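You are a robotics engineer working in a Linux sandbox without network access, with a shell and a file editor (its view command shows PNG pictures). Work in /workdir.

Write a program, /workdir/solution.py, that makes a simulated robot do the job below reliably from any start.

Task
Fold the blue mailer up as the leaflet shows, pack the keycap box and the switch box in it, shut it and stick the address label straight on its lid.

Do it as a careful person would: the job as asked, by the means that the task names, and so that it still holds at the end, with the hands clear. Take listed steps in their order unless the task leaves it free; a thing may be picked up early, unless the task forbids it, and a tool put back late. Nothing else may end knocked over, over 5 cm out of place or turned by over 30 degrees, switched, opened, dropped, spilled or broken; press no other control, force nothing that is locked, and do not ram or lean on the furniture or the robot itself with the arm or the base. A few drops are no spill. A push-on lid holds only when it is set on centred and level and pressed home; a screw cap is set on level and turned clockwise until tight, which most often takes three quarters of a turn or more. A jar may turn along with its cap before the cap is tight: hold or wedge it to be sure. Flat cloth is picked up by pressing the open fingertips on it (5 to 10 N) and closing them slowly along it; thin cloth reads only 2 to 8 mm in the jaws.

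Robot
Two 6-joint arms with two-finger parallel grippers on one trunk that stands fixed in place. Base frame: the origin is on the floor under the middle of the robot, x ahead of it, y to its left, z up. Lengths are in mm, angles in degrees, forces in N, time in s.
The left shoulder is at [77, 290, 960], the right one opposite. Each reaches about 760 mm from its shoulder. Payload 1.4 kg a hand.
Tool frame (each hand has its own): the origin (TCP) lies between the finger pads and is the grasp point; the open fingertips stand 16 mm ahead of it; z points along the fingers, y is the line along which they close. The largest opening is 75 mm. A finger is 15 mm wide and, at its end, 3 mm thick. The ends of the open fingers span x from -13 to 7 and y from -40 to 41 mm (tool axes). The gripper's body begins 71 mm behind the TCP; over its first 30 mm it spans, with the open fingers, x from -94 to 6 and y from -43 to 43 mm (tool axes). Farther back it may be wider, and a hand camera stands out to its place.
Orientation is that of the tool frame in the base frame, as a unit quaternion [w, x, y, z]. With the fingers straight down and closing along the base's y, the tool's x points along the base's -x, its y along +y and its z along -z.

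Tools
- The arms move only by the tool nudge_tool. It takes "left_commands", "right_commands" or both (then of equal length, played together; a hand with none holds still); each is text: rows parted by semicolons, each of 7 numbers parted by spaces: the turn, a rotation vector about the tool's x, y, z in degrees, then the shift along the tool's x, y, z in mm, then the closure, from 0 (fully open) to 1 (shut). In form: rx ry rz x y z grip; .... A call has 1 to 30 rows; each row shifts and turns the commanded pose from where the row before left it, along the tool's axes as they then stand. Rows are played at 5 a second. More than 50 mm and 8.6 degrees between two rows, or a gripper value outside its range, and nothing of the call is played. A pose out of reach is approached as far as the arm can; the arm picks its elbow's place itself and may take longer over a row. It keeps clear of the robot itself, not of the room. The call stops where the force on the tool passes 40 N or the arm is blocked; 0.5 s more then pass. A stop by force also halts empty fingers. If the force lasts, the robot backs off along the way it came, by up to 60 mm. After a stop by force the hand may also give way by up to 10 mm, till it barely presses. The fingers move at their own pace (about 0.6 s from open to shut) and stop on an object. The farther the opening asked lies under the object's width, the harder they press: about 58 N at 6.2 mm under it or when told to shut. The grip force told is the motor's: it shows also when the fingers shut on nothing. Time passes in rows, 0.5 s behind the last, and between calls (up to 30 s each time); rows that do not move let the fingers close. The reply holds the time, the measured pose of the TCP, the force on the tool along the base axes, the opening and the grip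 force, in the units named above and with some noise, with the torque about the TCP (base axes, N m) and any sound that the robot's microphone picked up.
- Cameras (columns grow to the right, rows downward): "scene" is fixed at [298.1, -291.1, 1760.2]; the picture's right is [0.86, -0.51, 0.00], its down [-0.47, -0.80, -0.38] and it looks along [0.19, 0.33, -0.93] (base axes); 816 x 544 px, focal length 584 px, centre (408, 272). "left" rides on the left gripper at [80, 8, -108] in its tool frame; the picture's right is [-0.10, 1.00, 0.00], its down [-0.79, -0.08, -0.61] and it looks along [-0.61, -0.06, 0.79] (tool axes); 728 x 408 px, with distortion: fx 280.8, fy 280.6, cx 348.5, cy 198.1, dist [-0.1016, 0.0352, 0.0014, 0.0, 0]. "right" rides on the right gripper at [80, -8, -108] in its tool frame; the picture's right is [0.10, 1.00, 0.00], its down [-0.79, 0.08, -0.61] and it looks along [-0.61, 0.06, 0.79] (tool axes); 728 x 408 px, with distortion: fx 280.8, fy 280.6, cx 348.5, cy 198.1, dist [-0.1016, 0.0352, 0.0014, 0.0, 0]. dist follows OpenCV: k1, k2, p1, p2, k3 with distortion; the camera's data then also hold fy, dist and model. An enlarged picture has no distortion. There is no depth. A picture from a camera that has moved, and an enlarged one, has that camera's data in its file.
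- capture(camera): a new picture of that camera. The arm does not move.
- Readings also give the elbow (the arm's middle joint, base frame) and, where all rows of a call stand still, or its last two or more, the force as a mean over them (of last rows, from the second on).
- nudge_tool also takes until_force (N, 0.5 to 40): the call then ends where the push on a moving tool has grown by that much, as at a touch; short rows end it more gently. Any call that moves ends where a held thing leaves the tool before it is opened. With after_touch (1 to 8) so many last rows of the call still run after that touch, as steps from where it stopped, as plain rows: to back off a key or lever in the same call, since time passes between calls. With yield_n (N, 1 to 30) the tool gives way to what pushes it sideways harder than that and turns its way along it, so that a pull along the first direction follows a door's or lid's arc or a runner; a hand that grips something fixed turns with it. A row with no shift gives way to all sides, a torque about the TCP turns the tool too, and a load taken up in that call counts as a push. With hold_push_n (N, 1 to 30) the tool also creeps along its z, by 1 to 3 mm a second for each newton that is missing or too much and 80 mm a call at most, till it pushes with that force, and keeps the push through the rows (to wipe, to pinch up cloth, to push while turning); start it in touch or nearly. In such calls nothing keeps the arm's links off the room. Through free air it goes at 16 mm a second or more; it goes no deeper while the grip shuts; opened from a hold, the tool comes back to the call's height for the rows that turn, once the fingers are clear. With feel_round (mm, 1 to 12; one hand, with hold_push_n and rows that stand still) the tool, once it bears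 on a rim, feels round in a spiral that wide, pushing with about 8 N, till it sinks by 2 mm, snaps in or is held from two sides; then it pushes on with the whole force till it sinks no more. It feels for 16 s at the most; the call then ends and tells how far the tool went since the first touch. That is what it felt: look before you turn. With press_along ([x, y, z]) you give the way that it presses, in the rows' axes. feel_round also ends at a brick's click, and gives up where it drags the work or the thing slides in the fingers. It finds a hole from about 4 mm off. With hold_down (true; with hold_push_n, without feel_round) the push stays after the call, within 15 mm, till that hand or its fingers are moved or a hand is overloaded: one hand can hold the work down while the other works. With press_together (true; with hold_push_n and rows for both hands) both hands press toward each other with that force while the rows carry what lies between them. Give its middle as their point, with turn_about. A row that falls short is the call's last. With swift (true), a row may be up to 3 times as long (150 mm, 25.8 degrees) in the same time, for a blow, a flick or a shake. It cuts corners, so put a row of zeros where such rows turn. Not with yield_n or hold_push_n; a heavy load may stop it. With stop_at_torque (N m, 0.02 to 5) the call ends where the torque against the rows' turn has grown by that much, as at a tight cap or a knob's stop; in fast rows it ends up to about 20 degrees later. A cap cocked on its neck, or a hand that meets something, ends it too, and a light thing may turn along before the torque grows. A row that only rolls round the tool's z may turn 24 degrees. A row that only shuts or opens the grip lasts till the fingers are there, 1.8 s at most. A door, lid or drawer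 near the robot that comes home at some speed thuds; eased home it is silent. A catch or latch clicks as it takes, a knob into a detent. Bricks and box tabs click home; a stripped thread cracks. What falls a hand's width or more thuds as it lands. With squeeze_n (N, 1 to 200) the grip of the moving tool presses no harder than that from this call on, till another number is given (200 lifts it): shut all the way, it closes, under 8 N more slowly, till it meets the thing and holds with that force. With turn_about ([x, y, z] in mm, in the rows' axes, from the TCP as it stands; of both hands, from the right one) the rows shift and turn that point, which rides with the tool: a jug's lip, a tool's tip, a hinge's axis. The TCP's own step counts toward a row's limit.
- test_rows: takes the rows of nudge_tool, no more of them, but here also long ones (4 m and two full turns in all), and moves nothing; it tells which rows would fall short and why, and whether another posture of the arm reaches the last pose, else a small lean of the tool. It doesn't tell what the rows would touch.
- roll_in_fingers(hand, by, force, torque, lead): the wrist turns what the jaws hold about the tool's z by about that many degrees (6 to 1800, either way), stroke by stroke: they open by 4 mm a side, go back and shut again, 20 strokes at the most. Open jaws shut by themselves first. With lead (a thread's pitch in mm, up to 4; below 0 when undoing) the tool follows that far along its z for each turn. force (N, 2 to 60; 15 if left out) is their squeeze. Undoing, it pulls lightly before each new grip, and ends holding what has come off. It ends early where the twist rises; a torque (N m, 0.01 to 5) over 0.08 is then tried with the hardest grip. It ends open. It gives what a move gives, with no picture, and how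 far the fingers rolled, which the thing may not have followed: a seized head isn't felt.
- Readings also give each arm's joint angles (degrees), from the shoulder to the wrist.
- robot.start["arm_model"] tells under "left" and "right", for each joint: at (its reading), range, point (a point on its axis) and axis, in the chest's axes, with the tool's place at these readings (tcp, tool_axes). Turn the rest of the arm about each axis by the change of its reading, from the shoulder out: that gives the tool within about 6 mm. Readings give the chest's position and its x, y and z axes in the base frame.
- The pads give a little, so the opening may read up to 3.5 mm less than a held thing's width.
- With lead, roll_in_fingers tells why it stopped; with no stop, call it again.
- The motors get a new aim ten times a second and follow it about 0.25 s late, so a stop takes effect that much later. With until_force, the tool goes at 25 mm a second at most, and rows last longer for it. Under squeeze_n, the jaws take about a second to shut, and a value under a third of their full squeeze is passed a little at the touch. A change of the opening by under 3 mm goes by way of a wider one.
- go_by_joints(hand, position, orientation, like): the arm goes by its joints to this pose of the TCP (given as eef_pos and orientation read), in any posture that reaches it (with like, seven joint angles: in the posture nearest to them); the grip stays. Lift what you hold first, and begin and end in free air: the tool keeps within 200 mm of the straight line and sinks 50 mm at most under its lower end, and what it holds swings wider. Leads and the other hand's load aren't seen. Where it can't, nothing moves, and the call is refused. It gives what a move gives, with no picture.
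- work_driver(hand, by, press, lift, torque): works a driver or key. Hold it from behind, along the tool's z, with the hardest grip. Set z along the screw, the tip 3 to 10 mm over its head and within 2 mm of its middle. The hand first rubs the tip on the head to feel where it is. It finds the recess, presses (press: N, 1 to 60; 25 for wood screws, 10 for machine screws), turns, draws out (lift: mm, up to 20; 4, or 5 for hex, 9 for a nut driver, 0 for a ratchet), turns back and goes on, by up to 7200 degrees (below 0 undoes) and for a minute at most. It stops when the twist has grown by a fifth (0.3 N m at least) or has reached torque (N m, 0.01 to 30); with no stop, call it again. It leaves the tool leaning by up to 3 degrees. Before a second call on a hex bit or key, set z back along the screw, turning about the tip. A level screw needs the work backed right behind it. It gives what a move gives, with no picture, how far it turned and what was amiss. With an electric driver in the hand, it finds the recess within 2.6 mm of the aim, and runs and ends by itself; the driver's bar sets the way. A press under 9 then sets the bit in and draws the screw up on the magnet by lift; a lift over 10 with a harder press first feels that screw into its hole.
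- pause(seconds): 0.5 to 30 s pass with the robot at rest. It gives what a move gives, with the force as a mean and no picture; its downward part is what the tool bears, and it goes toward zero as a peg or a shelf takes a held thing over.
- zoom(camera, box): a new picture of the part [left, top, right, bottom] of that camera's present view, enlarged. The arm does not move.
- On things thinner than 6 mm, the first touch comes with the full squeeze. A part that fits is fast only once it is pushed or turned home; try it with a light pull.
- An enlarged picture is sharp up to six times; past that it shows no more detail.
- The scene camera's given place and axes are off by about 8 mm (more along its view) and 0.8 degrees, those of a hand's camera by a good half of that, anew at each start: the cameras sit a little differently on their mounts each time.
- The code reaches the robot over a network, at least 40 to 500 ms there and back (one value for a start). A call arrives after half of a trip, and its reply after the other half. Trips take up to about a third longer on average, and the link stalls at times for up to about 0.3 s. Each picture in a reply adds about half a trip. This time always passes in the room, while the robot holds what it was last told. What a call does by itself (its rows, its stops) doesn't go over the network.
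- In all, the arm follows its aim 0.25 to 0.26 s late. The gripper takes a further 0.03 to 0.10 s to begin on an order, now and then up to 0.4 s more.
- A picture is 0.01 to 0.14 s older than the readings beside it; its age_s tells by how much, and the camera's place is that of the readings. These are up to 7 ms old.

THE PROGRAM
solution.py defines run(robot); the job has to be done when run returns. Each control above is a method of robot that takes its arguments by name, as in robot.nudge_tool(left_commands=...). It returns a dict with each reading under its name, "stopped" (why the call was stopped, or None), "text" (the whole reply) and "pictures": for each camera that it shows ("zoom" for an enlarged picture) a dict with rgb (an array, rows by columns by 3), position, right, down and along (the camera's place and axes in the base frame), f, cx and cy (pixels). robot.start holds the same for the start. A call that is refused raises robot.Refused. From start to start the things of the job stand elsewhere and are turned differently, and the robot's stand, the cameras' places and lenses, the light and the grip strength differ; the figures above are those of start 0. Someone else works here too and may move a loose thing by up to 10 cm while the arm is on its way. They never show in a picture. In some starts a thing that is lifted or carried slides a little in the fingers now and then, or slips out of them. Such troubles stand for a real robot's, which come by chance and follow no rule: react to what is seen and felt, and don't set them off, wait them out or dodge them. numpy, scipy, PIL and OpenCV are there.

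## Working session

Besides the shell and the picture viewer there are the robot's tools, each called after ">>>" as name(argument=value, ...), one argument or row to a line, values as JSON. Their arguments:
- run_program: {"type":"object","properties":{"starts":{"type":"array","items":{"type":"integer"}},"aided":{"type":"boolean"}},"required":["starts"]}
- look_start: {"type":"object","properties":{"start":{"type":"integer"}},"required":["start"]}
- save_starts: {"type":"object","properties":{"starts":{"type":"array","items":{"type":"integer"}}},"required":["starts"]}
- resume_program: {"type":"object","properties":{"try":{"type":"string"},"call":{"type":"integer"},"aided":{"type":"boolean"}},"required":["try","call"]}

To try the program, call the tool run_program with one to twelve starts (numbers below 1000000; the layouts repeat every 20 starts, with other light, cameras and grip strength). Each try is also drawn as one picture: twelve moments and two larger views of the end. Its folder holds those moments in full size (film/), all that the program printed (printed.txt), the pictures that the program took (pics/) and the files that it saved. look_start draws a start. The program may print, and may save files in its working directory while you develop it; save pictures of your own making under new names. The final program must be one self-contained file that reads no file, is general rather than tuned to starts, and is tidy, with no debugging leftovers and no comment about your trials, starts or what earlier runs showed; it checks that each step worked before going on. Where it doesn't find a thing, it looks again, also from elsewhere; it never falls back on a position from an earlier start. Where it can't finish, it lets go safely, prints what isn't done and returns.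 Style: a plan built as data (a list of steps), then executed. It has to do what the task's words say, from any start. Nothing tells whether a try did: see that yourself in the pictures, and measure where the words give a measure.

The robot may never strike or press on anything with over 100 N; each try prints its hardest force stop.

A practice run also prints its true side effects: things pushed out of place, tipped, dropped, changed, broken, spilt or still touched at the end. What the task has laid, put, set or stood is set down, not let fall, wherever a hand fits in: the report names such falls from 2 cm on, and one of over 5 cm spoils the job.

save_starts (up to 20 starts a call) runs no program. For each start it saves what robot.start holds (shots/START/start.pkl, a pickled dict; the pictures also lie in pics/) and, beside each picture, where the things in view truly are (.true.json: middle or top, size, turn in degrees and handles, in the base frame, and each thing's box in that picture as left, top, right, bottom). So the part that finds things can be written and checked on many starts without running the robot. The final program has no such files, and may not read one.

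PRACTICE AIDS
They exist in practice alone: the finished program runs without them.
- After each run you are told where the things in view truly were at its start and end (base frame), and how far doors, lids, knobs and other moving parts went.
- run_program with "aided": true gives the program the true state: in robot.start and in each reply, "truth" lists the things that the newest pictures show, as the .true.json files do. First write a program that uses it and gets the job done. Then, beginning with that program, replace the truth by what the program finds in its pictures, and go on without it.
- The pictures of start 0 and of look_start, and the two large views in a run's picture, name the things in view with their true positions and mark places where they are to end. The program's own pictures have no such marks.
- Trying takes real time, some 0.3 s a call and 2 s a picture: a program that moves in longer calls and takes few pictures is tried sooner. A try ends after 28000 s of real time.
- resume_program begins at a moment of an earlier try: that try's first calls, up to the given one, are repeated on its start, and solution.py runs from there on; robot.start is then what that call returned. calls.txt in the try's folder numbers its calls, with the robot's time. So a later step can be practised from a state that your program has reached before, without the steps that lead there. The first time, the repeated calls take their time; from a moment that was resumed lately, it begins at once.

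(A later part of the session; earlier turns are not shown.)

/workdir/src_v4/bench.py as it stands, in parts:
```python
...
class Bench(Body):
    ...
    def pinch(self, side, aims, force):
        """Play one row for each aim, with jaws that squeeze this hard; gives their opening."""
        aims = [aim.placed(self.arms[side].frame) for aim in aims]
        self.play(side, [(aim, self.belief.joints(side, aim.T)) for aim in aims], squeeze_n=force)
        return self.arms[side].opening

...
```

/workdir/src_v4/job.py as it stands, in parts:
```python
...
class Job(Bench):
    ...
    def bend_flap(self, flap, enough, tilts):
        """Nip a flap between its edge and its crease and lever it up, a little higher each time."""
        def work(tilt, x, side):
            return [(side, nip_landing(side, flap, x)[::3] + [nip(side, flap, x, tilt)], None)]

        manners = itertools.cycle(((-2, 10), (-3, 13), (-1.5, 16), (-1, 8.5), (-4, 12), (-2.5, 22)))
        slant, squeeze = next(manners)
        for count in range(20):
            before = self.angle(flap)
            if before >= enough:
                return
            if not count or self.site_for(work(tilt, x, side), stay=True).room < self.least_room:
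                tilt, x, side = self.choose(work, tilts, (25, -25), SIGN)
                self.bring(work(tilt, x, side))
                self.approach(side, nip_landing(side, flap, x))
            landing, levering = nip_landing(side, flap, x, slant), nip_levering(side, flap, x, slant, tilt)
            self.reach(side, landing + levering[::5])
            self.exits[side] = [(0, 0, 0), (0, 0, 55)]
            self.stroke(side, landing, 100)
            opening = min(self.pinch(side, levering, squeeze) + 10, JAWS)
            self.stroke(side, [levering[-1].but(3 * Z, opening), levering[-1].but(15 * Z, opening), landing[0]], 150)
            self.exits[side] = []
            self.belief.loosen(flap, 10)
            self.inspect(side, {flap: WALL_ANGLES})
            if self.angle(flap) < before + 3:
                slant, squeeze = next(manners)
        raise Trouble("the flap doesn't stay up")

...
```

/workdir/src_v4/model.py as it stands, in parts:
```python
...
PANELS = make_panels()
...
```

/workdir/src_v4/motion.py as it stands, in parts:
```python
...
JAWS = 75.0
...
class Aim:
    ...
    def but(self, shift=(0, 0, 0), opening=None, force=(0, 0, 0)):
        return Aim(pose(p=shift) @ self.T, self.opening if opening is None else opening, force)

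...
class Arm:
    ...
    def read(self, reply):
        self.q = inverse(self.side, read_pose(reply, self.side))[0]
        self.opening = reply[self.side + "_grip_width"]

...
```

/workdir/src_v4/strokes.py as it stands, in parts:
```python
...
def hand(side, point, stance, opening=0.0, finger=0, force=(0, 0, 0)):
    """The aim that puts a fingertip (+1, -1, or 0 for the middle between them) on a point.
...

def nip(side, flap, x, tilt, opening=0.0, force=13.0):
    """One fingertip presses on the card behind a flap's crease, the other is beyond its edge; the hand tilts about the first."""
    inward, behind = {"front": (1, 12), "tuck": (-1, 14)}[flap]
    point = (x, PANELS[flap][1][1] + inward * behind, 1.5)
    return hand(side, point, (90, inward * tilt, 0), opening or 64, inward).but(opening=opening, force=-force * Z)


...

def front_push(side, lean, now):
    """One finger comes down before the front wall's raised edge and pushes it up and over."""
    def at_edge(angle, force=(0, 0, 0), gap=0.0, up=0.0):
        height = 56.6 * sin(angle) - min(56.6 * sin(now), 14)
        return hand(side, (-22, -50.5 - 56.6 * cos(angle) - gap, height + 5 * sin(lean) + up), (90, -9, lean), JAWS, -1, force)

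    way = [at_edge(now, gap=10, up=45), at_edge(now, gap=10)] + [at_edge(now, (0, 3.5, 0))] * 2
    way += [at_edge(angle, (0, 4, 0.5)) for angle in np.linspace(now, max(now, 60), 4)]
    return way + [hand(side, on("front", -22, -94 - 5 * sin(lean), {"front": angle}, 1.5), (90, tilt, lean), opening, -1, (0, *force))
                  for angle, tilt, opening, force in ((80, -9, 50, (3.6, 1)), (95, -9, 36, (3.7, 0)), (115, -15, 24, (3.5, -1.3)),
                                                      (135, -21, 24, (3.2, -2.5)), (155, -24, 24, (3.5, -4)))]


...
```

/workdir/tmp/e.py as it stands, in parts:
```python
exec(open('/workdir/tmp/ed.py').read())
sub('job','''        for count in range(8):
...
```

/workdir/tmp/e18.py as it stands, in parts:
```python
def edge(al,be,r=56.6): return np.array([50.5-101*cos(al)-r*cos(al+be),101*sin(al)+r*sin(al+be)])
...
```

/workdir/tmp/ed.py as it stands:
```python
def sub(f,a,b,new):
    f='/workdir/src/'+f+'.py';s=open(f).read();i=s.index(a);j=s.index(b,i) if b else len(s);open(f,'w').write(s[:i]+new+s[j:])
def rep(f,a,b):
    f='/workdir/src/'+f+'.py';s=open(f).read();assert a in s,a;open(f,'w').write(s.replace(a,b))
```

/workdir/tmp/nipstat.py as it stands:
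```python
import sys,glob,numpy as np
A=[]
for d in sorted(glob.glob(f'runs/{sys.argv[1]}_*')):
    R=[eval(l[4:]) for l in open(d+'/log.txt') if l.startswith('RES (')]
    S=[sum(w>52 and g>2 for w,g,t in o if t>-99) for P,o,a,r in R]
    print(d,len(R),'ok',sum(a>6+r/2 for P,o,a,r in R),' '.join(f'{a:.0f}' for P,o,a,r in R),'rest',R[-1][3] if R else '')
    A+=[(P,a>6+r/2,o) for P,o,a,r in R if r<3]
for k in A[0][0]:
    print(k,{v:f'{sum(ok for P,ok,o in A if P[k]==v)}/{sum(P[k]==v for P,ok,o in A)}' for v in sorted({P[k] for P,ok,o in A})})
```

>>> run_program(
  starts=[20,40,60,45,52],
  aided=true,
)

```text
start 20: the program ran to its end; ended at 436 s after 315 calls; force stops 1, the hardest at 40 N; side effects: none; picture: runs/128_start20/film.png
truly, at the start (base frame, mm): blue mailer middle [442.0, 79.0, 741.0], turned -122.0 degrees; keycap box middle [621.0, 276.0, 748.0], turned -135.0 degrees; blue mailer inside top [445.0, 77.0, 743.0], turned -122.0 degrees; switch box middle [464.0, -206.0, 748.0], turned -98.0 degrees; address label middle [579.0, -156.0, 815.0], turned -110.0 degrees; blue mailer front wall middle [375.0, 121.0, 741.0], turned to 0.0 degrees (shut 90.0, open 0.0); blue mailer left front ear middle [429.0, 204.0, 741.0], turned to -0.0 degrees (shut 90.0, open 0.0); blue mailer left outer wall middle [500.0, 171.0, 741.0], turned to -0.0 degrees (shut 90.0, open 0.0); blue mailer right front ear middle [323.0, 37.0, 741.0], turned to -0.0 degrees (shut 90.0, open 0.0); blue mailer left wall top middle [517.0, 198.0, 741.0], turned to -0.0 degrees (shut 90.0, open 0.0); blue mailer left inner wall middle [534.0, 224.0, 741.0], turned to -0.0 degrees (shut 90.0, open 0.0); blue mailer right outer wall middle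 [383.0, -13.0, 741.0], turned to -0.0 degrees (shut 90.0, open 0.0); blue mailer left back ear middle [560.0, 121.0, 741.0], turned to 0.0 degrees (shut 90.0, open 0.0); blue mailer back wall middle [508.0, 37.0, 741.0], turned to -0.0 degrees (shut 90.0, open 0.0); blue mailer right wall top middle [366.0, -40.0, 741.0], turned to -0.0 degrees (shut 90.0, open 0.0); red plug middle [443.0, 414.0, 748.0], turned 90.0 degrees
truly, at the end (base frame, mm): blue mailer middle [491.0, 88.0, 742.0], turned -129.0 degrees; keycap box middle [621.0, 276.0, 748.0], turned -134.0 degrees; blue mailer inside top [494.0, 86.0, 743.0], turned -129.0 degrees; switch box middle [464.0, -206.0, 748.0], turned -98.0 degrees; address label middle [580.0, -156.0, 815.0], turned -110.0 degrees; blue mailer front wall middle [430.0, 137.0, 745.0], turned to 6.5 degrees (shut 90.0, open 0.0); blue mailer left front ear middle [493.0, 214.0, 745.0], turned to 0.3 degrees (shut 90.0, open 0.0); blue mailer left outer wall middle [560.0, 173.0, 742.0], turned to 0.6 degrees (shut 90.0, open 0.0); blue mailer right front ear middle [369.0, 60.0, 745.0], turned to 0.5 degrees (shut 90.0, open 0.0); blue mailer left wall top middle [579.0, 198.0, 742.0], turned to -0.0 degrees (shut 90.0, open 0.0); blue mailer right outer wall middle [423.0, 3.0, 742.0], turned to 0.4 degrees (shut 90.0, open 0.0); blue mailer back wall middle [553.0, 39.0, 742.0], turned to -0.5 degrees (shut 90.0, open 0.0); blue mailer left inner wall middle [599.0, 222.0, 743.0], turned to -0.0 degrees (shut 90.0, open 0.0); blue mailer left back ear middle [614.0, 117.0, 742.0], turned to 0.5 degrees (shut 90.0, open 0.0); blue mailer right wall top middle [403.0, -22.0, 742.0], turned to -0.1 degrees (shut 90.0, open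 0.0); blue mailer right back ear middle [490.0, -37.0, 742.0], turned to 0.2 degrees (shut 90.0, open 0.0)
truly, parts that move: blue mailer front wall turns from 90 (shut) to 0 (open) degrees: 0 at the start, 0 to 22.4 on the way, 6.5 at the end; blue mailer left front ear turns from 90 (shut) to 0 (open) degrees: -0 at the start, -0 to 0.3 on the way, 0.3 at the end; blue mailer left outer wall turns from 90 (shut) to 0 (open) degrees: -0 at the start, -0 to 0.7 on the way, 0.6 at the end; blue mailer right front ear turns from 90 (shut) to 0 (open) degrees: -0 at the start, -0 to 0.6 on the way, 0.5 at the end; blue mailer left wall top turns from 90 (shut) to 0 (open) degrees: -0 at the start, -0 to -0 on the way, -0 at the end; blue mailer left inner wall turns from 90 (shut) to 0 (open) degrees: -0 at the start, -0 to -0 on the way, -0 at the end; blue mailer right outer wall turns from 90 (shut) to 0 (open) degrees: -0 at the start, -0 to 0.6 on the way, 0.4 at the end; blue mailer left back ear turns from 90 (shut) to 0 (open) degrees: 0 at the start, 0 to 0.6 on the way, 0.5 at the end

start 40: the program ran to its end; ended at 442 s after 293 calls; force stops 1, the hardest at 40 N; side effects: none; picture: runs/128_start40/film.png
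truly, at the start (base frame, mm): blue mailer middle [442.0, 79.0, 741.0], turned -122.0 degrees; keycap box middle [621.0, 276.0, 748.0], turned -135.0 degrees; blue mailer inside top [445.0, 77.0, 743.0], turned -122.0 degrees; switch box middle [464.0, -206.0, 748.0], turned -98.0 degrees; address label middle [579.0, -156.0, 815.0], turned -110.0 degrees; blue mailer front wall middle [375.0, 121.0, 741.0], turned to 0.0 degrees (shut 90.0, open 0.0); blue mailer right front ear middle [323.0, 37.0, 741.0], turned to -0.0 degrees (shut 90.0, open 0.0); blue mailer left front ear middle [429.0, 204.0, 741.0], turned to -0.0 degrees (shut 90.0, open 0.0); blue mailer right outer wall middle [383.0, -13.0, 741.0], turned to -0.0 degrees (shut 90.0, open 0.0); blue mailer right wall top middle [366.0, -40.0, 741.0], turned to -0.0 degrees (shut 90.0, open 0.0); blue mailer left outer wall middle [500.0, 171.0, 741.0], turned to -0.0 degrees (shut 90.0, open 0.0); blue mailer right inner wall middle [349.0, -66.0, 741.0], turned to -0.0 degrees (shut 90.0, open 0.0); blue mailer left wall top middle [517.0, 198.0, 741.0], turned to -0.0 degrees (shut 90.0, open 0.0); blue mailer back wall middle [508.0, 37.0, 741.0], turned to -0.0 degrees (shut 90.0, open 0.0); blue mailer right back ear middle [454.0, -46.0, 741.0], turned to 0.0 degrees (shut 90.0, open 0.0); blue mailer left inner wall middle [534.0, 224.0, 741.0], turned to -0.0 degrees (shut 90.0, open 0.0)
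truly, at the end (base frame, mm): blue mailer middle [485.0, 86.0, 742.0], turned -128.0 degrees; keycap box middle [621.0, 276.0, 748.0], turned -135.0 degrees; blue mailer inside top [488.0, 84.0, 743.0], turned -128.0 degrees; switch box middle [464.0, -206.0, 748.0], turned -98.0 degrees; address label middle [580.0, -156.0, 815.0], turned -110.0 degrees; blue mailer front wall middle [423.0, 134.0, 742.0], turned to 2.2 degrees (shut 90.0, open 0.0); blue mailer left front ear middle [484.0, 212.0, 743.0], turned to 0.7 degrees (shut 90.0, open 0.0); blue mailer left outer wall middle [552.0, 172.0, 742.0], turned to 0.1 degrees (shut 90.0, open 0.0); blue mailer right front ear middle [363.0, 56.0, 742.0], turned to 0.4 degrees (shut 90.0, open 0.0); blue mailer left wall top middle [571.0, 198.0, 742.0], turned to 0.0 degrees (shut 90.0, open 0.0); blue mailer back wall middle [548.0, 38.0, 742.0], turned to -0.5 degrees (shut 90.0, open 0.0); blue mailer right outer wall middle [418.0, 0.0, 742.0], turned to 0.1 degrees (shut 90.0, open 0.0); blue mailer left inner wall middle [590.0, 222.0, 742.0], turned to -0.0 degrees (shut 90.0, open 0.0); blue mailer left back ear middle [607.0, 117.0, 742.0], turned to 0.4 degrees (shut 90.0, open 0.0); blue mailer right wall top middle [399.0, -25.0, 742.0], turned to -0.1 degrees (shut 90.0, open 0.0); blue mailer right back ear middle [486.0, -39.0, 742.0], turned to 0.3 degrees (shut 90.0, open 0.0)
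truly, parts that move: blue mailer front wall turns from 90 (shut) to 0 (open) degrees: 0 at the start, -0.1 to 16.8 on the way, 2.2 at the end; blue mailer right front ear turns from 90 (shut) to 0 (open) degrees: -0 at the start, -0 to 0.6 on the way, 0.4 at the end; blue mailer left front ear turns from 90 (shut) to 0 (open) degrees: -0 at the start, -0 to 0.8 on the way, 0.7 at the end; blue mailer right outer wall turns from 90 (shut) to 0 (open) degrees: -0 at the start, -0 to 0.3 on the way, 0.1 at the end; blue mailer right wall top turns from 90 (shut) to 0 (open) degrees: -0 at the start, -0.1 to -0 on the way, -0.1 at the end; blue mailer left outer wall turns from 90 (shut) to 0 (open) degrees: -0 at the start, -0 to 0.7 on the way, 0.1 at the end; blue mailer right inner wall turns from 90 (shut) to 0 (open) degrees: -0 at the start, -0 to -0 on the way, -0 at the end; blue mailer left wall top turns from 90 (shut) to 0 (open) degrees: -0 at the start, -0 to 0.1 on the way, 0 at the end

start 60: the program ran to its end; ended at 432 s after 316 calls; force stops 0; side effects: none; picture: runs/128_start60/film.png
truly, at the start (base frame, mm): blue mailer middle [442.0, 79.0, 741.0], turned -122.0 degrees; keycap box middle [621.0, 276.0, 748.0], turned -135.0 degrees; blue mailer inside top [445.0, 77.0, 743.0], turned -122.0 degrees; switch box middle [464.0, -206.0, 748.0], turned -98.0 degrees; address label middle [579.0, -156.0, 815.0], turned -110.0 degrees; blue mailer left front ear middle [429.0, 204.0, 741.0], turned to -0.0 degrees (shut 90.0, open 0.0); blue mailer front wall middle [375.0, 121.0, 741.0], turned to 0.0 degrees (shut 90.0, open 0.0); blue mailer right inner wall middle [349.0, -66.0, 741.0], turned to -0.0 degrees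 (shut 90.0, open 0.0); blue mailer right wall top middle [366.0, -40.0, 741.0], turned to -0.0 degrees (shut 90.0, open 0.0); blue mailer left outer wall middle [500.0, 171.0, 741.0], turned to -0.0 degrees (shut 90.0, open 0.0); blue mailer right back ear middle [454.0, -46.0, 741.0], turned to 0.0 degrees (shut 90.0, open 0.0); blue mailer right outer wall middle [383.0, -13.0, 741.0], turned to -0.0 degrees (shut 90.0, open 0.0); blue mailer right front ear middle [323.0, 37.0, 741.0], turned to -0.0 degrees (shut 90.0, open 0.0); blue mailer left wall top middle [517.0, 198.0, 741.0], turned to -0.0 degrees (shut 90.0, open 0.0); blue mailer left inner wall middle [534.0, 224.0, 741.0], turned to -0.0 degrees (shut 90.0, open 0.0); blue mailer right lid wing middle [526.0, -81.0, 741.0], turned to 0.0 degrees (shut 90.0, open 0.0)
truly, at the end (base frame, mm): blue mailer middle [497.0, 96.0, 741.0], turned -129.0 degrees; keycap box middle [627.0, 281.0, 748.0], turned -128.0 degrees; blue mailer inside top [500.0, 94.0, 743.0], turned -129.0 degrees; switch box middle [464.0, -206.0, 748.0], turned -98.0 degrees; address label middle [580.0, -156.0, 815.0], turned -110.0 degrees; blue mailer front wall middle [436.0, 145.0, 745.0], turned to 7.8 degrees (shut 90.0, open 0.0); blue mailer left front ear middle [498.0, 222.0, 745.0], turned to 0.2 degrees (shut 90.0, open 0.0); blue mailer left outer wall middle [565.0, 182.0, 742.0], turned to 0.3 degrees (shut 90.0, open 0.0); blue mailer right front ear middle [375.0, 68.0, 745.0], turned to 0.5 degrees (shut 90.0, open 0.0); blue mailer left wall top middle [585.0, 206.0, 742.0], turned to -0.0 degrees (shut 90.0, open 0.0); blue mailer right outer wall middle [429.0, 11.0, 742.0], turned to 0.1 degrees (shut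 90.0, open 0.0); blue mailer back wall middle [559.0, 47.0, 742.0], turned to 0.0 degrees (shut 90.0, open 0.0); blue mailer left back ear middle [619.0, 125.0, 742.0], turned to 0.4 degrees (shut 90.0, open 0.0); blue mailer left inner wall middle [604.0, 231.0, 742.0], turned to -0.0 degrees (shut 90.0, open 0.0); blue mailer right wall top middle [409.0, -14.0, 742.0], turned to -0.1 degrees (shut 90.0, open 0.0); blue mailer right back ear middle [496.0, -29.0, 742.0], turned to 0.3 degrees (shut 90.0, open 0.0)
truly, parts that move: blue mailer left front ear turns from 90 (shut) to 0 (open) degrees: -0 at the start, -0 to 0.3 on the way, 0.2 at the end; blue mailer front wall turns from 90 (shut) to 0 (open) degrees: 0 at the start, -0.2 to 23.2 on the way, 7.8 at the end; blue mailer right inner wall turns from 90 (shut) to 0 (open) degrees: -0 at the start, -0 to -0 on the way, -0 at the end; blue mailer right wall top turns from 90 (shut) to 0 (open) degrees: -0 at the start, -0.1 to -0 on the way, -0.1 at the end; blue mailer left outer wall turns from 90 (shut) to 0 (open) degrees: -0 at the start, -0 to 0.6 on the way, 0.3 at the end; blue mailer right back ear turns from 90 (shut) to 0 (open) degrees: 0 at the start, 0 to 0.3 on the way, 0.3 at the end; blue mailer right outer wall turns from 90 (shut) to 0 (open) degrees: -0 at the start, -0 to 0.7 on the way, 0.1 at the end; blue mailer right front ear turns from 90 (shut) to 0 (open) degrees: -0 at the start, -0 to 0.7 on the way, 0.5 at the end

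start 45: the program crashed; ended at 219 s after 131 calls; force stops 1, the hardest at 40 N; side effects: none; picture: runs/128_start45/film.png
truly, at the start (base frame, mm): blue mailer middle [430.0, -76.0, 741.0], turned -67.0 degrees; keycap box middle [578.0, 202.0, 748.0], turned -137.0 degrees; blue mailer inside top [434.0, -74.0, 743.0], turned -67.0 degrees; switch box middle [422.0, -321.0, 748.0], turned -163.0 degrees; address label middle [590.0, -292.0, 815.0], turned -96.0 degrees; blue mailer right front ear middle [398.0, -197.0, 741.0], turned to -0.0 degrees (shut 90.0, open 0.0); blue mailer left front ear middle [320.0, -16.0, 741.0], turned to -0.0 degrees (shut 90.0, open 0.0); blue mailer left inner wall middle [362.0, 82.0, 741.0], turned to -0.0 degrees (shut 90.0, open 0.0); blue mailer left wall top middle [374.0, 54.0, 741.0], turned to -0.0 degrees (shut 90.0, open 0.0); blue mailer left outer wall middle [387.0, 24.0, 741.0], turned to -0.0 degrees (shut 90.0, open 0.0); blue mailer front wall middle [358.0, -107.0, 741.0], turned to 0.0 degrees (shut 90.0, open 0.0); blue mailer right outer wall middle [473.0, -176.0, 741.0], turned to -0.0 degrees (shut 90.0, open 0.0); blue mailer right wall top middle [486.0, -205.0, 741.0], turned to -0.0 degrees (shut 90.0, open 0.0); blue mailer right inner wall middle [498.0, -234.0, 741.0], turned to -0.0 degrees (shut 90.0, open 0.0); blue mailer left back ear middle [462.0, 46.0, 741.0], turned to 0.0 degrees (shut 90.0, open 0.0); blue mailer right back ear middle [540.0, -136.0, 741.0], turned to 0.0 degrees (shut 90.0, open 0.0)
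truly, at the end (base frame, mm): blue mailer middle [552.0, -13.0, 742.0], turned -65.0 degrees; keycap box middle [578.0, 202.0, 748.0], turned -137.0 degrees; blue mailer inside top [556.0, -11.0, 743.0], turned -65.0 degrees; switch box middle [422.0, -321.0, 748.0], turned -163.0 degrees; address label middle [590.0, -292.0, 815.0], turned -96.0 degrees; blue mailer front wall middle [481.0, -47.0, 743.0], turned to 2.3 degrees (shut 90.0, open 0.0); blue mailer right front ear middle [525.0, -135.0, 743.0], turned to 0.1 degrees (shut 90.0, open 0.0); blue mailer right outer wall middle [599.0, -111.0, 742.0], turned to 0.5 degrees (shut 90.0, open 0.0); blue mailer left front ear middle [440.0, 43.0, 743.0], turned to 0.3 degrees (shut 90.0, open 0.0); blue mailer right wall top middle [613.0, -140.0, 742.0], turned to -0.0 degrees (shut 90.0, open 0.0); blue mailer back wall middle [624.0, 21.0, 742.0], turned to 0.0 degrees (shut 90.0, open 0.0); blue mailer left outer wall middle [506.0, 86.0, 742.0], turned to 0.2 degrees (shut 90.0, open 0.0); blue mailer right inner wall middle [626.0, -168.0, 742.0], turned to -0.0 degrees (shut 90.0, open 0.0); blue mailer right back ear middle [665.0, -69.0, 742.0], turned to 0.3 degrees (shut 90.0, open 0.0); blue mailer left wall top middle [492.0, 114.0, 742.0], turned to -0.1 degrees (shut 90.0, open 0.0); blue mailer left back ear middle [580.0, 110.0, 742.0], turned to 0.3 degrees (shut 90.0, open 0.0)
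truly, parts that move: blue mailer right front ear turns from 90 (shut) to 0 (open) degrees: -0 at the start, -0 to 0.1 on the way, 0.1 at the end; blue mailer left front ear turns from 90 (shut) to 0 (open) degrees: -0 at the start, -0 to 0.3 on the way, 0.3 at the end; blue mailer left inner wall turns from 90 (shut) to 0 (open) degrees: -0 at the start, -0 to -0 on the way, 0 at the end; blue mailer left wall top turns from 90 (shut) to 0 (open) degrees: -0 at the start, -0.1 to -0 on the way, -0.1 at the end; blue mailer left outer wall turns from 90 (shut) to 0 (open) degrees: -0 at the start, -0 to 0.3 on the way, 0.2 at the end; blue mailer front wall turns from 90 (shut) to 0 (open) degrees: 0 at the start, 0 to 15.7 on the way, 2.3 at the end; blue mailer right outer wall turns from 90 (shut) to 0 (open) degrees: -0 at the start, -0 to 0.5 on the way, 0.5 at the end; blue mailer right wall top turns from 90 (shut) to 0 (open) degrees: -0 at the start, -0 to -0 on the way, -0 at the end
Traceback (most recent call last):
  File "solution.py", line 2528, in run
    w,g=go(np.linspace(t,t1,P['rows']+1)[1:]);t=t1
        ~~^^^^^^^^^^^^^^^^^^^^^^^^^^^^^^^^^^^
  File "solution.py", line 2520, in go
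    w=b.pinch(side,[nip2(side,flap,x,t,lean,0,P['down'],P['push']) for t in T],float(P['sq']));r=b.robot.reply;g=r[side+'_grip_force']
  File "solution.py", line 2440, in pinch2
    w=pinch(b,side,*a)
  File "solution.py", line 1471, in pinch
    self.play(side, [(aim, self.belief.joints(side, aim.T)) for aim in aims], squeeze_n=force)
    ~~~~~~~~~^^^^^^^^^^^^^^^^^^^^^^^^^^^^^^^^^^^^^^^^^^^^^^^^^^^^^^^^^^^^^^^^^^^^^^^^^^^^^^^^^
  File "solution.py", line 997, in play
    raise Stopped(f"the {side} arm was stopped ({why})")
<run_path>.Stopped: the right arm was stopped (stopped in row 2 (right hand): the force on the tool passed its limit at 40 N (the readings are from after the stop); the commanded pose is now the measured one)

During handling of the above exception, another exception occurred:

Traceback (most recent call last):
  File "solution.py", line 2532, in run
    except Trouble as e: say('T',e);b.withdraw(side);b.bring(work(tilt, x, side));b.reach(side,nip_landing(side, flap, x));ang=None
                                                     ~~~~~~~^^^^^^^^^^^^^^^^^^^^^
  File "solution.py", line 1828, in bring
    self.shift(work, site.place)
    ~~~~~~~~~~^^^^^^^^^^^^^^^^^^
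  File "solution.py", line 1815, in shift
    move(first, [(last.side, last.way, None)])
    ~~~~^^^^^^^^^^^^^^^^^^^^^^^^^^^^^^^^^^^^^^
  File "solution.py", line 1804, in move
    self.take_hold(handle)
    ~~~~~~~~~~~~~~^^^^^^^^
  File "solution.py", line 1475, in take_hold
    self.approach(hold.side, hold.way)
    ~~~~~~~~~~~~~^^^^^^^^^^^^^^^^^^^^^
  File "solution.py", line 1450, in approach
    self.reach(side, aims)
    ~~~~~~~~~~^^^^^^^^^^^^
  File "solution.py", line 1446, in reach
    self.travel(side, aims[0], self.blocks())
    ~~~~~~~~~~~^^^^^^^^^^^^^^^^^^^^^^^^^^^^^^
  File "solution.py", line 1012, in travel
    raise Trouble(f"the {side} hand can't get there")
<run_path>.Trouble: the right hand can't get there

start 52: the program crashed; ended at 212 s after 155 calls; force stops 1, the hardest at 40 N; side effects: none; picture: runs/128_start52/film.png
truly, at the start (base frame, mm): blue mailer middle [474.0, 69.0, 741.0], turned -104.0 degrees; keycap box middle [702.0, 215.0, 748.0], turned -111.0 degrees; blue mailer inside top [478.0, 68.0, 743.0], turned -104.0 degrees; switch box middle [477.0, -209.0, 748.0], turned 69.0 degrees; address label middle [623.0, -270.0, 815.0], turned -67.0 degrees; blue mailer front wall middle [398.0, 89.0, 741.0], turned to 0.0 degrees (shut 90.0, open 0.0); blue mailer left front ear middle [424.0, 184.0, 741.0], turned to -0.0 degrees (shut 90.0, open 0.0); blue mailer right front ear middle [375.0, -8.0, 741.0], turned to -0.0 degrees (shut 90.0, open 0.0); blue mailer left outer wall middle [501.0, 175.0, 741.0], turned to -0.0 degrees (shut 90.0, open 0.0); blue mailer right outer wall middle [447.0, -37.0, 741.0], turned to -0.0 degrees (shut 90.0, open 0.0); blue mailer left wall top middle [509.0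, 206.0, 741.0], turned to -0.0 degrees (shut 90.0, open 0.0); blue mailer right wall top middle [440.0, -67.0, 741.0], turned to -0.0 degrees (shut 90.0, open 0.0); blue mailer left inner wall middle [517.0, 236.0, 741.0], turned to -0.0 degrees (shut 90.0, open 0.0); blue mailer right inner wall middle [432.0, -97.0, 741.0], turned to -0.0 degrees (shut 90.0, open 0.0); blue mailer back wall middle [551.0, 50.0, 741.0], turned to -0.0 degrees (shut 90.0, open 0.0); blue mailer left back ear middle [574.0, 146.0, 741.0], turned to 0.0 degrees (shut 90.0, open 0.0)
truly, at the end (base frame, mm): blue mailer middle [549.0, 39.0, 742.0], turned -107.0 degrees; keycap box middle [702.0, 215.0, 748.0], turned -111.0 degrees; blue mailer inside top [553.0, 38.0, 743.0], turned -107.0 degrees; switch box middle [477.0, -209.0, 748.0], turned 69.0 degrees; address label middle [623.0, -270.0, 815.0], turned -67.0 degrees; blue mailer front wall middle [473.0, 62.0, 744.0], turned to 4.5 degrees (shut 90.0, open 0.0); blue mailer left front ear middle [503.0, 156.0, 744.0], turned to 0.4 degrees (shut 90.0, open 0.0); blue mailer left outer wall middle [580.0, 144.0, 742.0], turned to 0.5 degrees (shut 90.0, open 0.0); blue mailer left wall top middle [589.0, 174.0, 742.0], turned to -0.1 degrees (shut 90.0, open 0.0); blue mailer right front ear middle [446.0, -33.0, 744.0], turned to 0.0 degrees (shut 90.0, open 0.0); blue mailer left inner wall middle [598.0, 204.0, 742.0], turned to -0.1 degrees (shut 90.0, open 0.0); blue mailer left back ear middle [651.0, 112.0, 742.0], turned to 0.0 degrees (shut 90.0, open 0.0); blue mailer back wall middle [625.0, 17.0, 742.0], turned to -0.1 degrees (shut 90.0, open 0.0); blue mailer right outer wall middle [517.0, -65.0, 742.0],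 turned to 0.1 degrees (shut 90.0, open 0.0); blue mailer right wall top middle [508.0, -96.0, 742.0], turned to -0.1 degrees (shut 90.0, open 0.0); blue mailer right back ear middle [595.0, -78.0, 742.0], turned to 0.1 degrees (shut 90.0, open 0.0)
truly, parts that move: blue mailer front wall turns from 90 (shut) to 0 (open) degrees: 0 at the start, 0 to 18.6 on the way, 4.5 at the end; blue mailer left front ear turns from 90 (shut) to 0 (open) degrees: -0 at the start, -0 to 0.4 on the way, 0.4 at the end; blue mailer right front ear turns from 90 (shut) to 0 (open) degrees: -0 at the start, -0 to -0 on the way, 0 at the end; blue mailer left outer wall turns from 90 (shut) to 0 (open) degrees: -0 at the start, -0 to 0.5 on the way, 0.5 at the end; blue mailer right outer wall turns from 90 (shut) to 0 (open) degrees: -0 at the start, -0 to 0.3 on the way, 0.1 at the end; blue mailer left wall top turns from 90 (shut) to 0 (open) degrees: -0 at the start, -0.1 to -0 on the way, -0.1 at the end; blue mailer right wall top turns from 90 (shut) to 0 (open) degrees: -0 at the start, -0.1 to -0 on the way, -0.1 at the end; blue mailer left inner wall turns from 90 (shut) to 0 (open) degrees: -0 at the start, -0.1 to -0 on the way, -0.1 at the end
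Traceback (most recent call last):
  File "solution.py", line 2528, in run
    w,g=go(np.linspace(t,t1,P['rows']+1)[1:]);t=t1
        ~~^^^^^^^^^^^^^^^^^^^^^^^^^^^^^^^^^^^
  File "solution.py", line 2520, in go
    w=b.pinch(side,[nip2(side,flap,x,t,lean,0,P['down'],P['push']) for t in T],float(P['sq']));r=b.robot.reply;g=r[side+'_grip_force']
  File "solution.py", line 2440, in pinch2
    w=pinch(b,side,*a)
  File "solution.py", line 1471, in pinch
    self.play(side, [(aim, self.belief.joints(side, aim.T)) for aim in aims], squeeze_n=force)
    ~~~~~~~~~^^^^^^^^^^^^^^^^^^^^^^^^^^^^^^^^^^^^^^^^^^^^^^^^^^^^^^^^^^^^^^^^^^^^^^^^^^^^^^^^^
  File "solution.py", line 997, in play
    raise Stopped(f"the {side} arm was stopped ({why})")
<run_path>.Stopped: the left arm was stopped (stopped in row 2 (left hand): the force on the tool passed its limit at 40 N (the readings are from after the stop); the commanded pose is now the measured one)

During handling of the above exception, another exception occurred:

Traceback (most recent call last):
  File "solution.py", line 2532, in run
    except Trouble as e: say('T',e);b.withdraw(side);b.bring(work(tilt, x, side));b.reach(side,nip_landing(side, flap, x));ang=None
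                                                     ~~~~~~~^^^^^^^^^^^^^^^^^^^^^
  File "solution.py", line 1828, in bring
    self.shift(work, site.place)
    ~~~~~~~~~~^^^^^^^^^^^^^^^^^^
  File "solution.py", line 1815, in shift
    move(first, [(last.side, last.way, None)])
    ~~~~^^^^^^^^^^^^^^^^^^^^^^^^^^^^^^^^^^^^^^
  File "solution.py", line 1804, in move
    self.take_hold(handle)
    ~~~~~~~~~~~~~~^^^^^^^^
  File "solution.py", line 1475, in take_hold
    self.approach(hold.side, hold.way)
    ~~~~~~~~~~~~~^^^^^^^^^^^^^^^^^^^^^
  File "solution.py", line 1450, in approach
    self.reach(side, aims)
    ~~~~~~~~~~^^^^^^^^^^^^
  File "solution.py", line 1446, in reach
    self.travel(side, aims[0], self.blocks())
    ~~~~~~~~~~~^^^^^^^^^^^^^^^^^^^^^^^^^^^^^^
  File "solution.py", line 1012, in travel
    raise Trouble(f"the {side} hand can't get there")
<run_path>.Trouble: the left hand can't get there
```

```bash
cd /workdir && python3 tmp/nipstat.py 128
```

```text
runs/128_start20 33 ok 22 0 0 0 1 15 7 0 0 15 2 16 0 17 4 18 18 15 18 17 21 20 15 22 18 16 22 6 20 22 22 21 18 3 rest 6.5
runs/128_start40 33 ok 8 14 0 1 0 0 0 0 0 3 15 0 0 0 0 0 0 0 0 14 0 0 0 1 15 1 14 16 2 10 1 3 17 1 rest 2.2
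runs/128_start45 13 ok 3 15 15 0 0 0 0 0 16 2 0 3 5 0 rest 1.4
runs/128_start52 14 ok 8 1 0 14 15 15 16 16 4 1 4 18 17 19 5 rest 4.3
runs/128_start60 36 ok 25 0 -0 0 15 8 16 9 18 10 2 18 3 18 12 18 5 7 22 21 20 6 19 21 22 4 17 23 15 20 23 8 22 22 19 22 8 rest 7.8
rows {2.0: '12/41', 8.0: '13/34'}
push {0.0: '15/40', 5.0: '10/35'}
down {9.0: '9/37', 18.0: '16/38'}
lean {0.0: '10/26', 14.0: '4/16', 28.0: '11/33'}
slant {-5.0: '14/34', -2.0: '11/41'}
sq {5.0: '2/20', 7.5: '12/27', 12.0: '11/28'}
```

```bash
cd /workdir && cat > tmp/ns2.py <<'EOF'
import sys,glob,numpy as np
A=[]
for d in sorted(glob.glob(f'runs/{sys.argv[1]}_*')):
    R=[eval(l[4:]) for l in open(d+'/log.txt') if l.startswith('RES (')];r0=0
    for P,o,a,r in R: A.append((P,a>6+r/2,o,r0,d[-2:],a));r0=r
A=[x for x in A if x[3]<4.1]
for P,ok,o,r0,s,a in sorted(A,key=lambda x:(x[0]['down'],x[0]['slant'],x[0]['sq'],x[0]['push'])):
    print(s,*[f'{P[k]:g}' for k in('down','slant','sq','push','lean','rows')],f'r{r0:.0f}','OK' if ok else '--',' '.join(f'{w:.0f}g{g:.0f}'+(f'@{t:.0f}' if i==0 else '') for i,(w,g,t) in enumerate(o)))
EOF
python3 tmp/ns2.py 128
```

```text
40 9 -5 5 0 28 2 r0 -- 62g1@-3 58g4 56g7 29g0
40 9 -5 5 0 14 2 r0 -- 58g5@-3 55g0
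40 9 -5 5 0 0 8 r1 -- 62g0@-3 58g4 58g4 58g4 40g0
45 9 -5 5 0 28 8 r1 -- 55g4@-3 28g0
40 9 -5 5 5 28 2 r0 -- 61g4@-3 58g7 58g7 33g0
40 9 -5 5 5 14 2 r0 -- 43g2@-2 33g4
20 9 -5 7.5 0 0 2 r0 OK 57g5@-3 52g7
45 9 -5 7.5 0 0 2 r0 OK 62g0@-3 59g9 58g8 58g8 58g6
60 9 -5 7.5 0 14 8 r0 OK 62g2@-3 53g5 50g7
40 9 -5 7.5 5 28 2 r0 -- 63g0@-4 45g2 30g4
40 9 -5 7.5 5 0 2 r0 -- 62g2@-3 50g5
60 9 -5 7.5 5 14 2 r0 -- 56g2@-4 39g2 26g4
40 9 -5 12 0 14 8 r2 OK 54g7@-2 50g7
40 9 -5 12 0 14 8 r3 -- 33g1@-1 0g3 0g2
52 9 -5 12 0 0 8 r0 -- 60g3@-2 56g9 56g7 26g0
52 9 -5 12 0 14 2 r0 OK 60g1@-2 55g11 55g10 55g9 55g8
60 9 -5 12 0 0 8 r0 OK 62g2@-3 54g7 52g9 52g9 52g9
60 9 -5 12 0 28 8 r4 OK 55g7@-2 47g8
20 9 -5 12 5 14 2 r0 -- 61g2@-4 44g4
40 9 -5 12 5 28 2 r1 OK 62g4@-4 54g10 54g7 54g8
20 9 -2 5 0 14 2 r0 -- 66g5@-1 54g0
40 9 -2 5 0 0 2 r1 -- 70g5@-1 70g4 70g4 52g0
45 9 -2 5 0 28 2 r2 -- 73g6@-1 73g5 73g4 48g0
45 9 -2 5 5 28 2 r2 -- 64g2@-2 54g4 46g3
52 9 -2 5 5 0 8 r2 -- 64g3@-3 62g4 46g5
45 9 -2 7.5 0 28 8 r2 -- 62g0@-1 27g8
52 9 -2 7.5 0 28 2 r2 -- 68g5@-1 68g5 54g0
40 9 -2 7.5 5 28 8 r0 -- 58g3@-3 49g5
40 9 -2 7.5 5 0 8 r0 -- 72g8@-2 72g7 71g6 59g0
45 9 -2 7.5 5 0 8 r1 -- 60g4@-3 31g2
45 9 -2 7.5 5 14 2 r3 -- 58g5@-3 44g5
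52 9 -2 7.5 5 0 2 r0 -- 60g3@-3 50g5
40 9 -2 12 0 28 8 r0 -- 65g3@-0 51g7
60 9 -2 12 0 14 2 r0 -- 61g1@-1 19g2 0g12
60 9 -2 12 0 28 8 r1 OK 61g5@0 49g8
20 9 -2 12 5 28 8 r0 -- 63g4@-3 29g0
40 9 -2 12 5 0 8 r0 -- 68g7@-2 51g0
40 9 -2 12 5 28 8 r1 OK 67g9@-1 60g7 54g8 54g8
60 9 -2 12 5 0 2 r-0 -- 68g8@-2 53g1
20 18 -5 5 0 0 2 r1 -- 59g5@-2 59g4 59g3 45g0
20 18 -5 5 0 0 8 r0 OK 63g3@-2 61g8 61g7 60g6 60g5
20 18 -5 5 0 14 2 r4 OK 62g0@-2 59g3 59g3 56g8 56g7 56g7
45 18 -5 5 5 14 8 r1 -- 63g1@-3 61g3 61g4 16g0
45 18 -5 5 5 0 2 r2 -- 65g3@-2 60g4 33g0
60 18 -5 5 5 14 2 r3 OK 63g3@-3 60g7 60g6 60g5 60g4
45 18 -5 7.5 0 14 8 r1 -- 59g5@-2 31g0
52 18 -5 7.5 0 28 8 r1 OK 61g5@-2 60g4 60g4 60g5
60 18 -5 7.5 0 0 2 r2 OK 62g10@-2 61g8 61g7 61g6
20 18 -5 7.5 5 28 2 r1 OK 61g6@-3 58g10 57g9 58g8
40 18 -5 7.5 5 0 2 r0 -- 63g4@-3 62g6 61g5 23g0
40 18 -5 7.5 5 28 2 r1 OK 64g9@-3 64g7 64g6 61g7
40 18 -5 7.5 5 28 2 r2 -- 64g6@-3 47g0
45 18 -5 7.5 5 0 8 r1 OK 62g5@-2 60g3 60g4 60g5
60 18 -5 7.5 5 28 2 r2 OK 64g4@-3 61g10 61g9 61g8
40 18 -5 12 0 28 2 r0 -- 61g9@-2 58g9 58g8 40g0
52 18 -5 12 0 28 8 r0 OK 59g10@-2 58g8 58g7 57g10
52 18 -5 12 0 14 8 r3 -- 62g1@-2 52g5
52 18 -5 12 0 28 2 r4 OK 63g2@-2 58g10 58g9 58g8 58g8
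40 18 -5 12 5 28 8 r0 OK 63g1@-3 59g8 57g10 57g10 56g8
40 18 -2 5 0 28 2 r0 -- 70g7@-1 70g7 70g6 52g0
40 18 -2 5 0 28 2 r0 -- 70g7@-1 70g7 70g5 34g0
40 18 -2 5 0 0 2 r1 -- 68g20@-0 47g0
20 18 -2 5 5 14 8 r2 -- 66g0@-1 55g14 27g0
20 18 -2 5 5 28 8 r2 -- 70g4@-2 70g3 65g8 38g0
40 18 -2 5 5 28 8 r0 -- 66g10@-1 41g0
40 18 -2 5 5 28 2 r1 OK 73g5@-1 73g5 72g3 70g8
40 18 -2 7.5 0 28 8 r0 -- 70g8@-0 70g7 70g5 56g0
40 18 -2 7.5 0 28 8 r-0 -- 73g6@-1 72g6 47g0
40 18 -2 7.5 0 0 2 r2 OK 70g7@-1 70g6 70g5 67g8
45 18 -2 7.5 0 14 2 r0 OK 67g12@-0 62g11 62g11 62g9
20 18 -2 7.5 5 28 8 r2 OK 71g10@-1 70g10 70g8 67g9
20 18 -2 7.5 5 0 8 r1 OK 70g6@-2 70g6 70g4 69g6
40 18 -2 7.5 5 28 2 r0 OK 68g5@-1 66g10 66g9 65g8
40 18 -2 7.5 5 0 8 r0 -- 66g13@-1 19g3
52 18 -2 7.5 5 28 8 r4 OK 70g10@-2 70g8 70g8 70g6
20 18 -2 12 0 28 2 r1 -- 71g8@-0 71g7 54g0
40 18 -2 12 0 0 8 r0 -- 68g10@-0 47g0
40 18 -2 12 0 28 8 r0 -- 69g8@-0 66g7 64g8 49g0
52 18 -2 12 0 0 2 r1 OK 70g7@-1 70g14 69g13 69g11
52 18 -2 12 0 0 2 r2 OK 68g13@-0 68g12 68g11 68g9
60 18 -2 12 0 0 8 r2 OK 67g10@-1 67g9 67g8 64g9
20 18 -2 12 5 28 2 r0 -- 62g0@-1 28g0 23g11
20 18 -2 12 5 28 2 r0 -- 61g0@-2 36g0 26g12
45 18 -2 12 5 28 2 r1 -- 61g4@-2 40g0
```

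```bash
cd /workdir && cat tmp/ed.py && python3 - <<'EOF'
exec(open('tmp/ed.py').read())
rep('motion','''        self.opening = reply[self.side + "_grip_width"]''','''        self.opening, self.squeeze = reply[self.side + "_grip_width"], reply[self.side + "_grip_force"]''')
sub('strokes','def nip(side','def front_push','''def nip(side, flap, x, tilt, opening=0.0):
    """One fingertip presses on the card behind a flap's crease, the other is beyond its edge; the hand tilts about the first."""
    inward = {"front": 1, "tuck": -1}[flap]
    point = (x, PANELS[flap][1][1] + 16 * inward, 1.5)
    return hand(side, point, (90, inward * tilt, 0), opening or 62, inward).but(opening=opening, force=-14 * Z)


def nip_landing(side, flap, x, slant=-5.0):
    """The slant brings the outer fingertip down on the table first, so that it meets the whole of the flap's edge."""
    down = nip(side, flap, x, slant, JAWS)
    return [down.but(z * Z) for z in (55, 9, 4)] + [down, down]


def nip_levering(side, flap, x, slant, tilt):
    return [nip(side, flap, x, t) for t in [*np.arange(slant, tilt, 2.0)] + [tilt] * 4]


''')
rep('job','((-2, 10), (-3, 13), (-1.5, 16), (-1, 8.5), (-4, 12), (-2.5, 22))','((-5, 12), (-4, 10), (-5.5, 14), (-4.5, 8), (-3.3, 12), (-6.5, 12))')
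rep('job','''            opening = min(self.pinch(side, levering, squeeze) + 10, JAWS)
''','''            for _ in range(3 * bool(before < 12)):
                if self.pinch(side, levering[:1] * 2, squeeze) < 44 or self.arms[side].squeeze > 6:
                    break
            opening = min(self.pinch(side, levering, squeeze) + 10, JAWS)
''')
EOF
grep -n -A3 "def front_push" src/strokes.py | head; cat show; B=119 TO=14 W=190 ./show 13 23
```

```text
def sub(f,a,b,new):
    f='/workdir/src/'+f+'.py';s=open(f).read();i=s.index(a);j=s.index(b,i) if b else len(s);open(f,'w').write(s[:i]+new+s[j:])
def rep(f,a,b):
    f='/workdir/src/'+f+'.py';s=open(f).read();assert a in s,a;open(f,'w').write(s.replace(a,b))
105:def front_push(side, lean, now):
106-    """One finger comes down before the front wall's raised edge and pushes it up and over."""
107-    def at_edge(angle, force=(0, 0, 0), gap=0.0, up=0.0):
108-        height = 56.6 * sin(angle) - min(56.6 * sin(now), 14)
#!/bin/bash
# show logs of the newest batch (or batch $B), from step $1 on, for starts $2...
cd /workdir; n=${B:-$(ls runs | tail -1 | cut -c1-3)}; from=$1; shift; date
for d in $(if [ $# = 0 ]; then ls -d runs/${n}_*; else for s in "$@"; do echo runs/${n}_start$s; done; fi); do echo "=== $d"; sed -n "/^## $from /,/^## ${TO:-99} /p" $d/log.txt | grep -Ev "${SKIP:-XXXX}" | cut -c1-${W:-200}; done
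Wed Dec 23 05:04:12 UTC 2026
=== runs/119_start23
## 13 pack the keycap box call 457 t 929.3 cpu 60
   ! 461 ['stopped in row 14 (left hand): the force on the tool passed its limit at 40 N (the readings are from after the stop); the commanded pose is now the measured one']
TROUBLE 13 Stopped('the left arm was stopped (stopped in row 14 (left hand): the force on the tool passed its limit at 40 N (the readings are from after the stop); the commanded pose is now 
   RESET 464 left [ 0.8 -0.9  0.5  0.5  0.2  1.2]
  468 s 163-9 401,-3,-99 err -8,-2,-0 
   ! 470 ['stopped in row 14 (left hand): the force on the tool passed its limit at 43 N (the readings are from after the stop); the commanded pose is now the measured one']
TROUBLE 13 Stopped('the left arm was stopped (stopped in row 14 (left hand): the force on the tool passed its limit at 43 N (the readings are from after the stop); the commanded pose is now 
   RESET 473 left [ 1.9  1.3 -5.6  6.8  1.8  2.9]
  477 s 167-10 401,-3,-99 err -8,-2,-0 
   ! 479 ['stopped in row 14 (left hand): the force on the tool passed its limit at 46 N (the readings are from after the stop); the commanded pose is now the measured one']
TROUBLE 13 Stopped('the left arm was stopped (stopped in row 14 (left hand): the force on the tool passed its limit at 46 N (the readings are from after the stop); the commanded pose is now 
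  480 peek failed 401,-3,-99 err -8,-2,-0 
```

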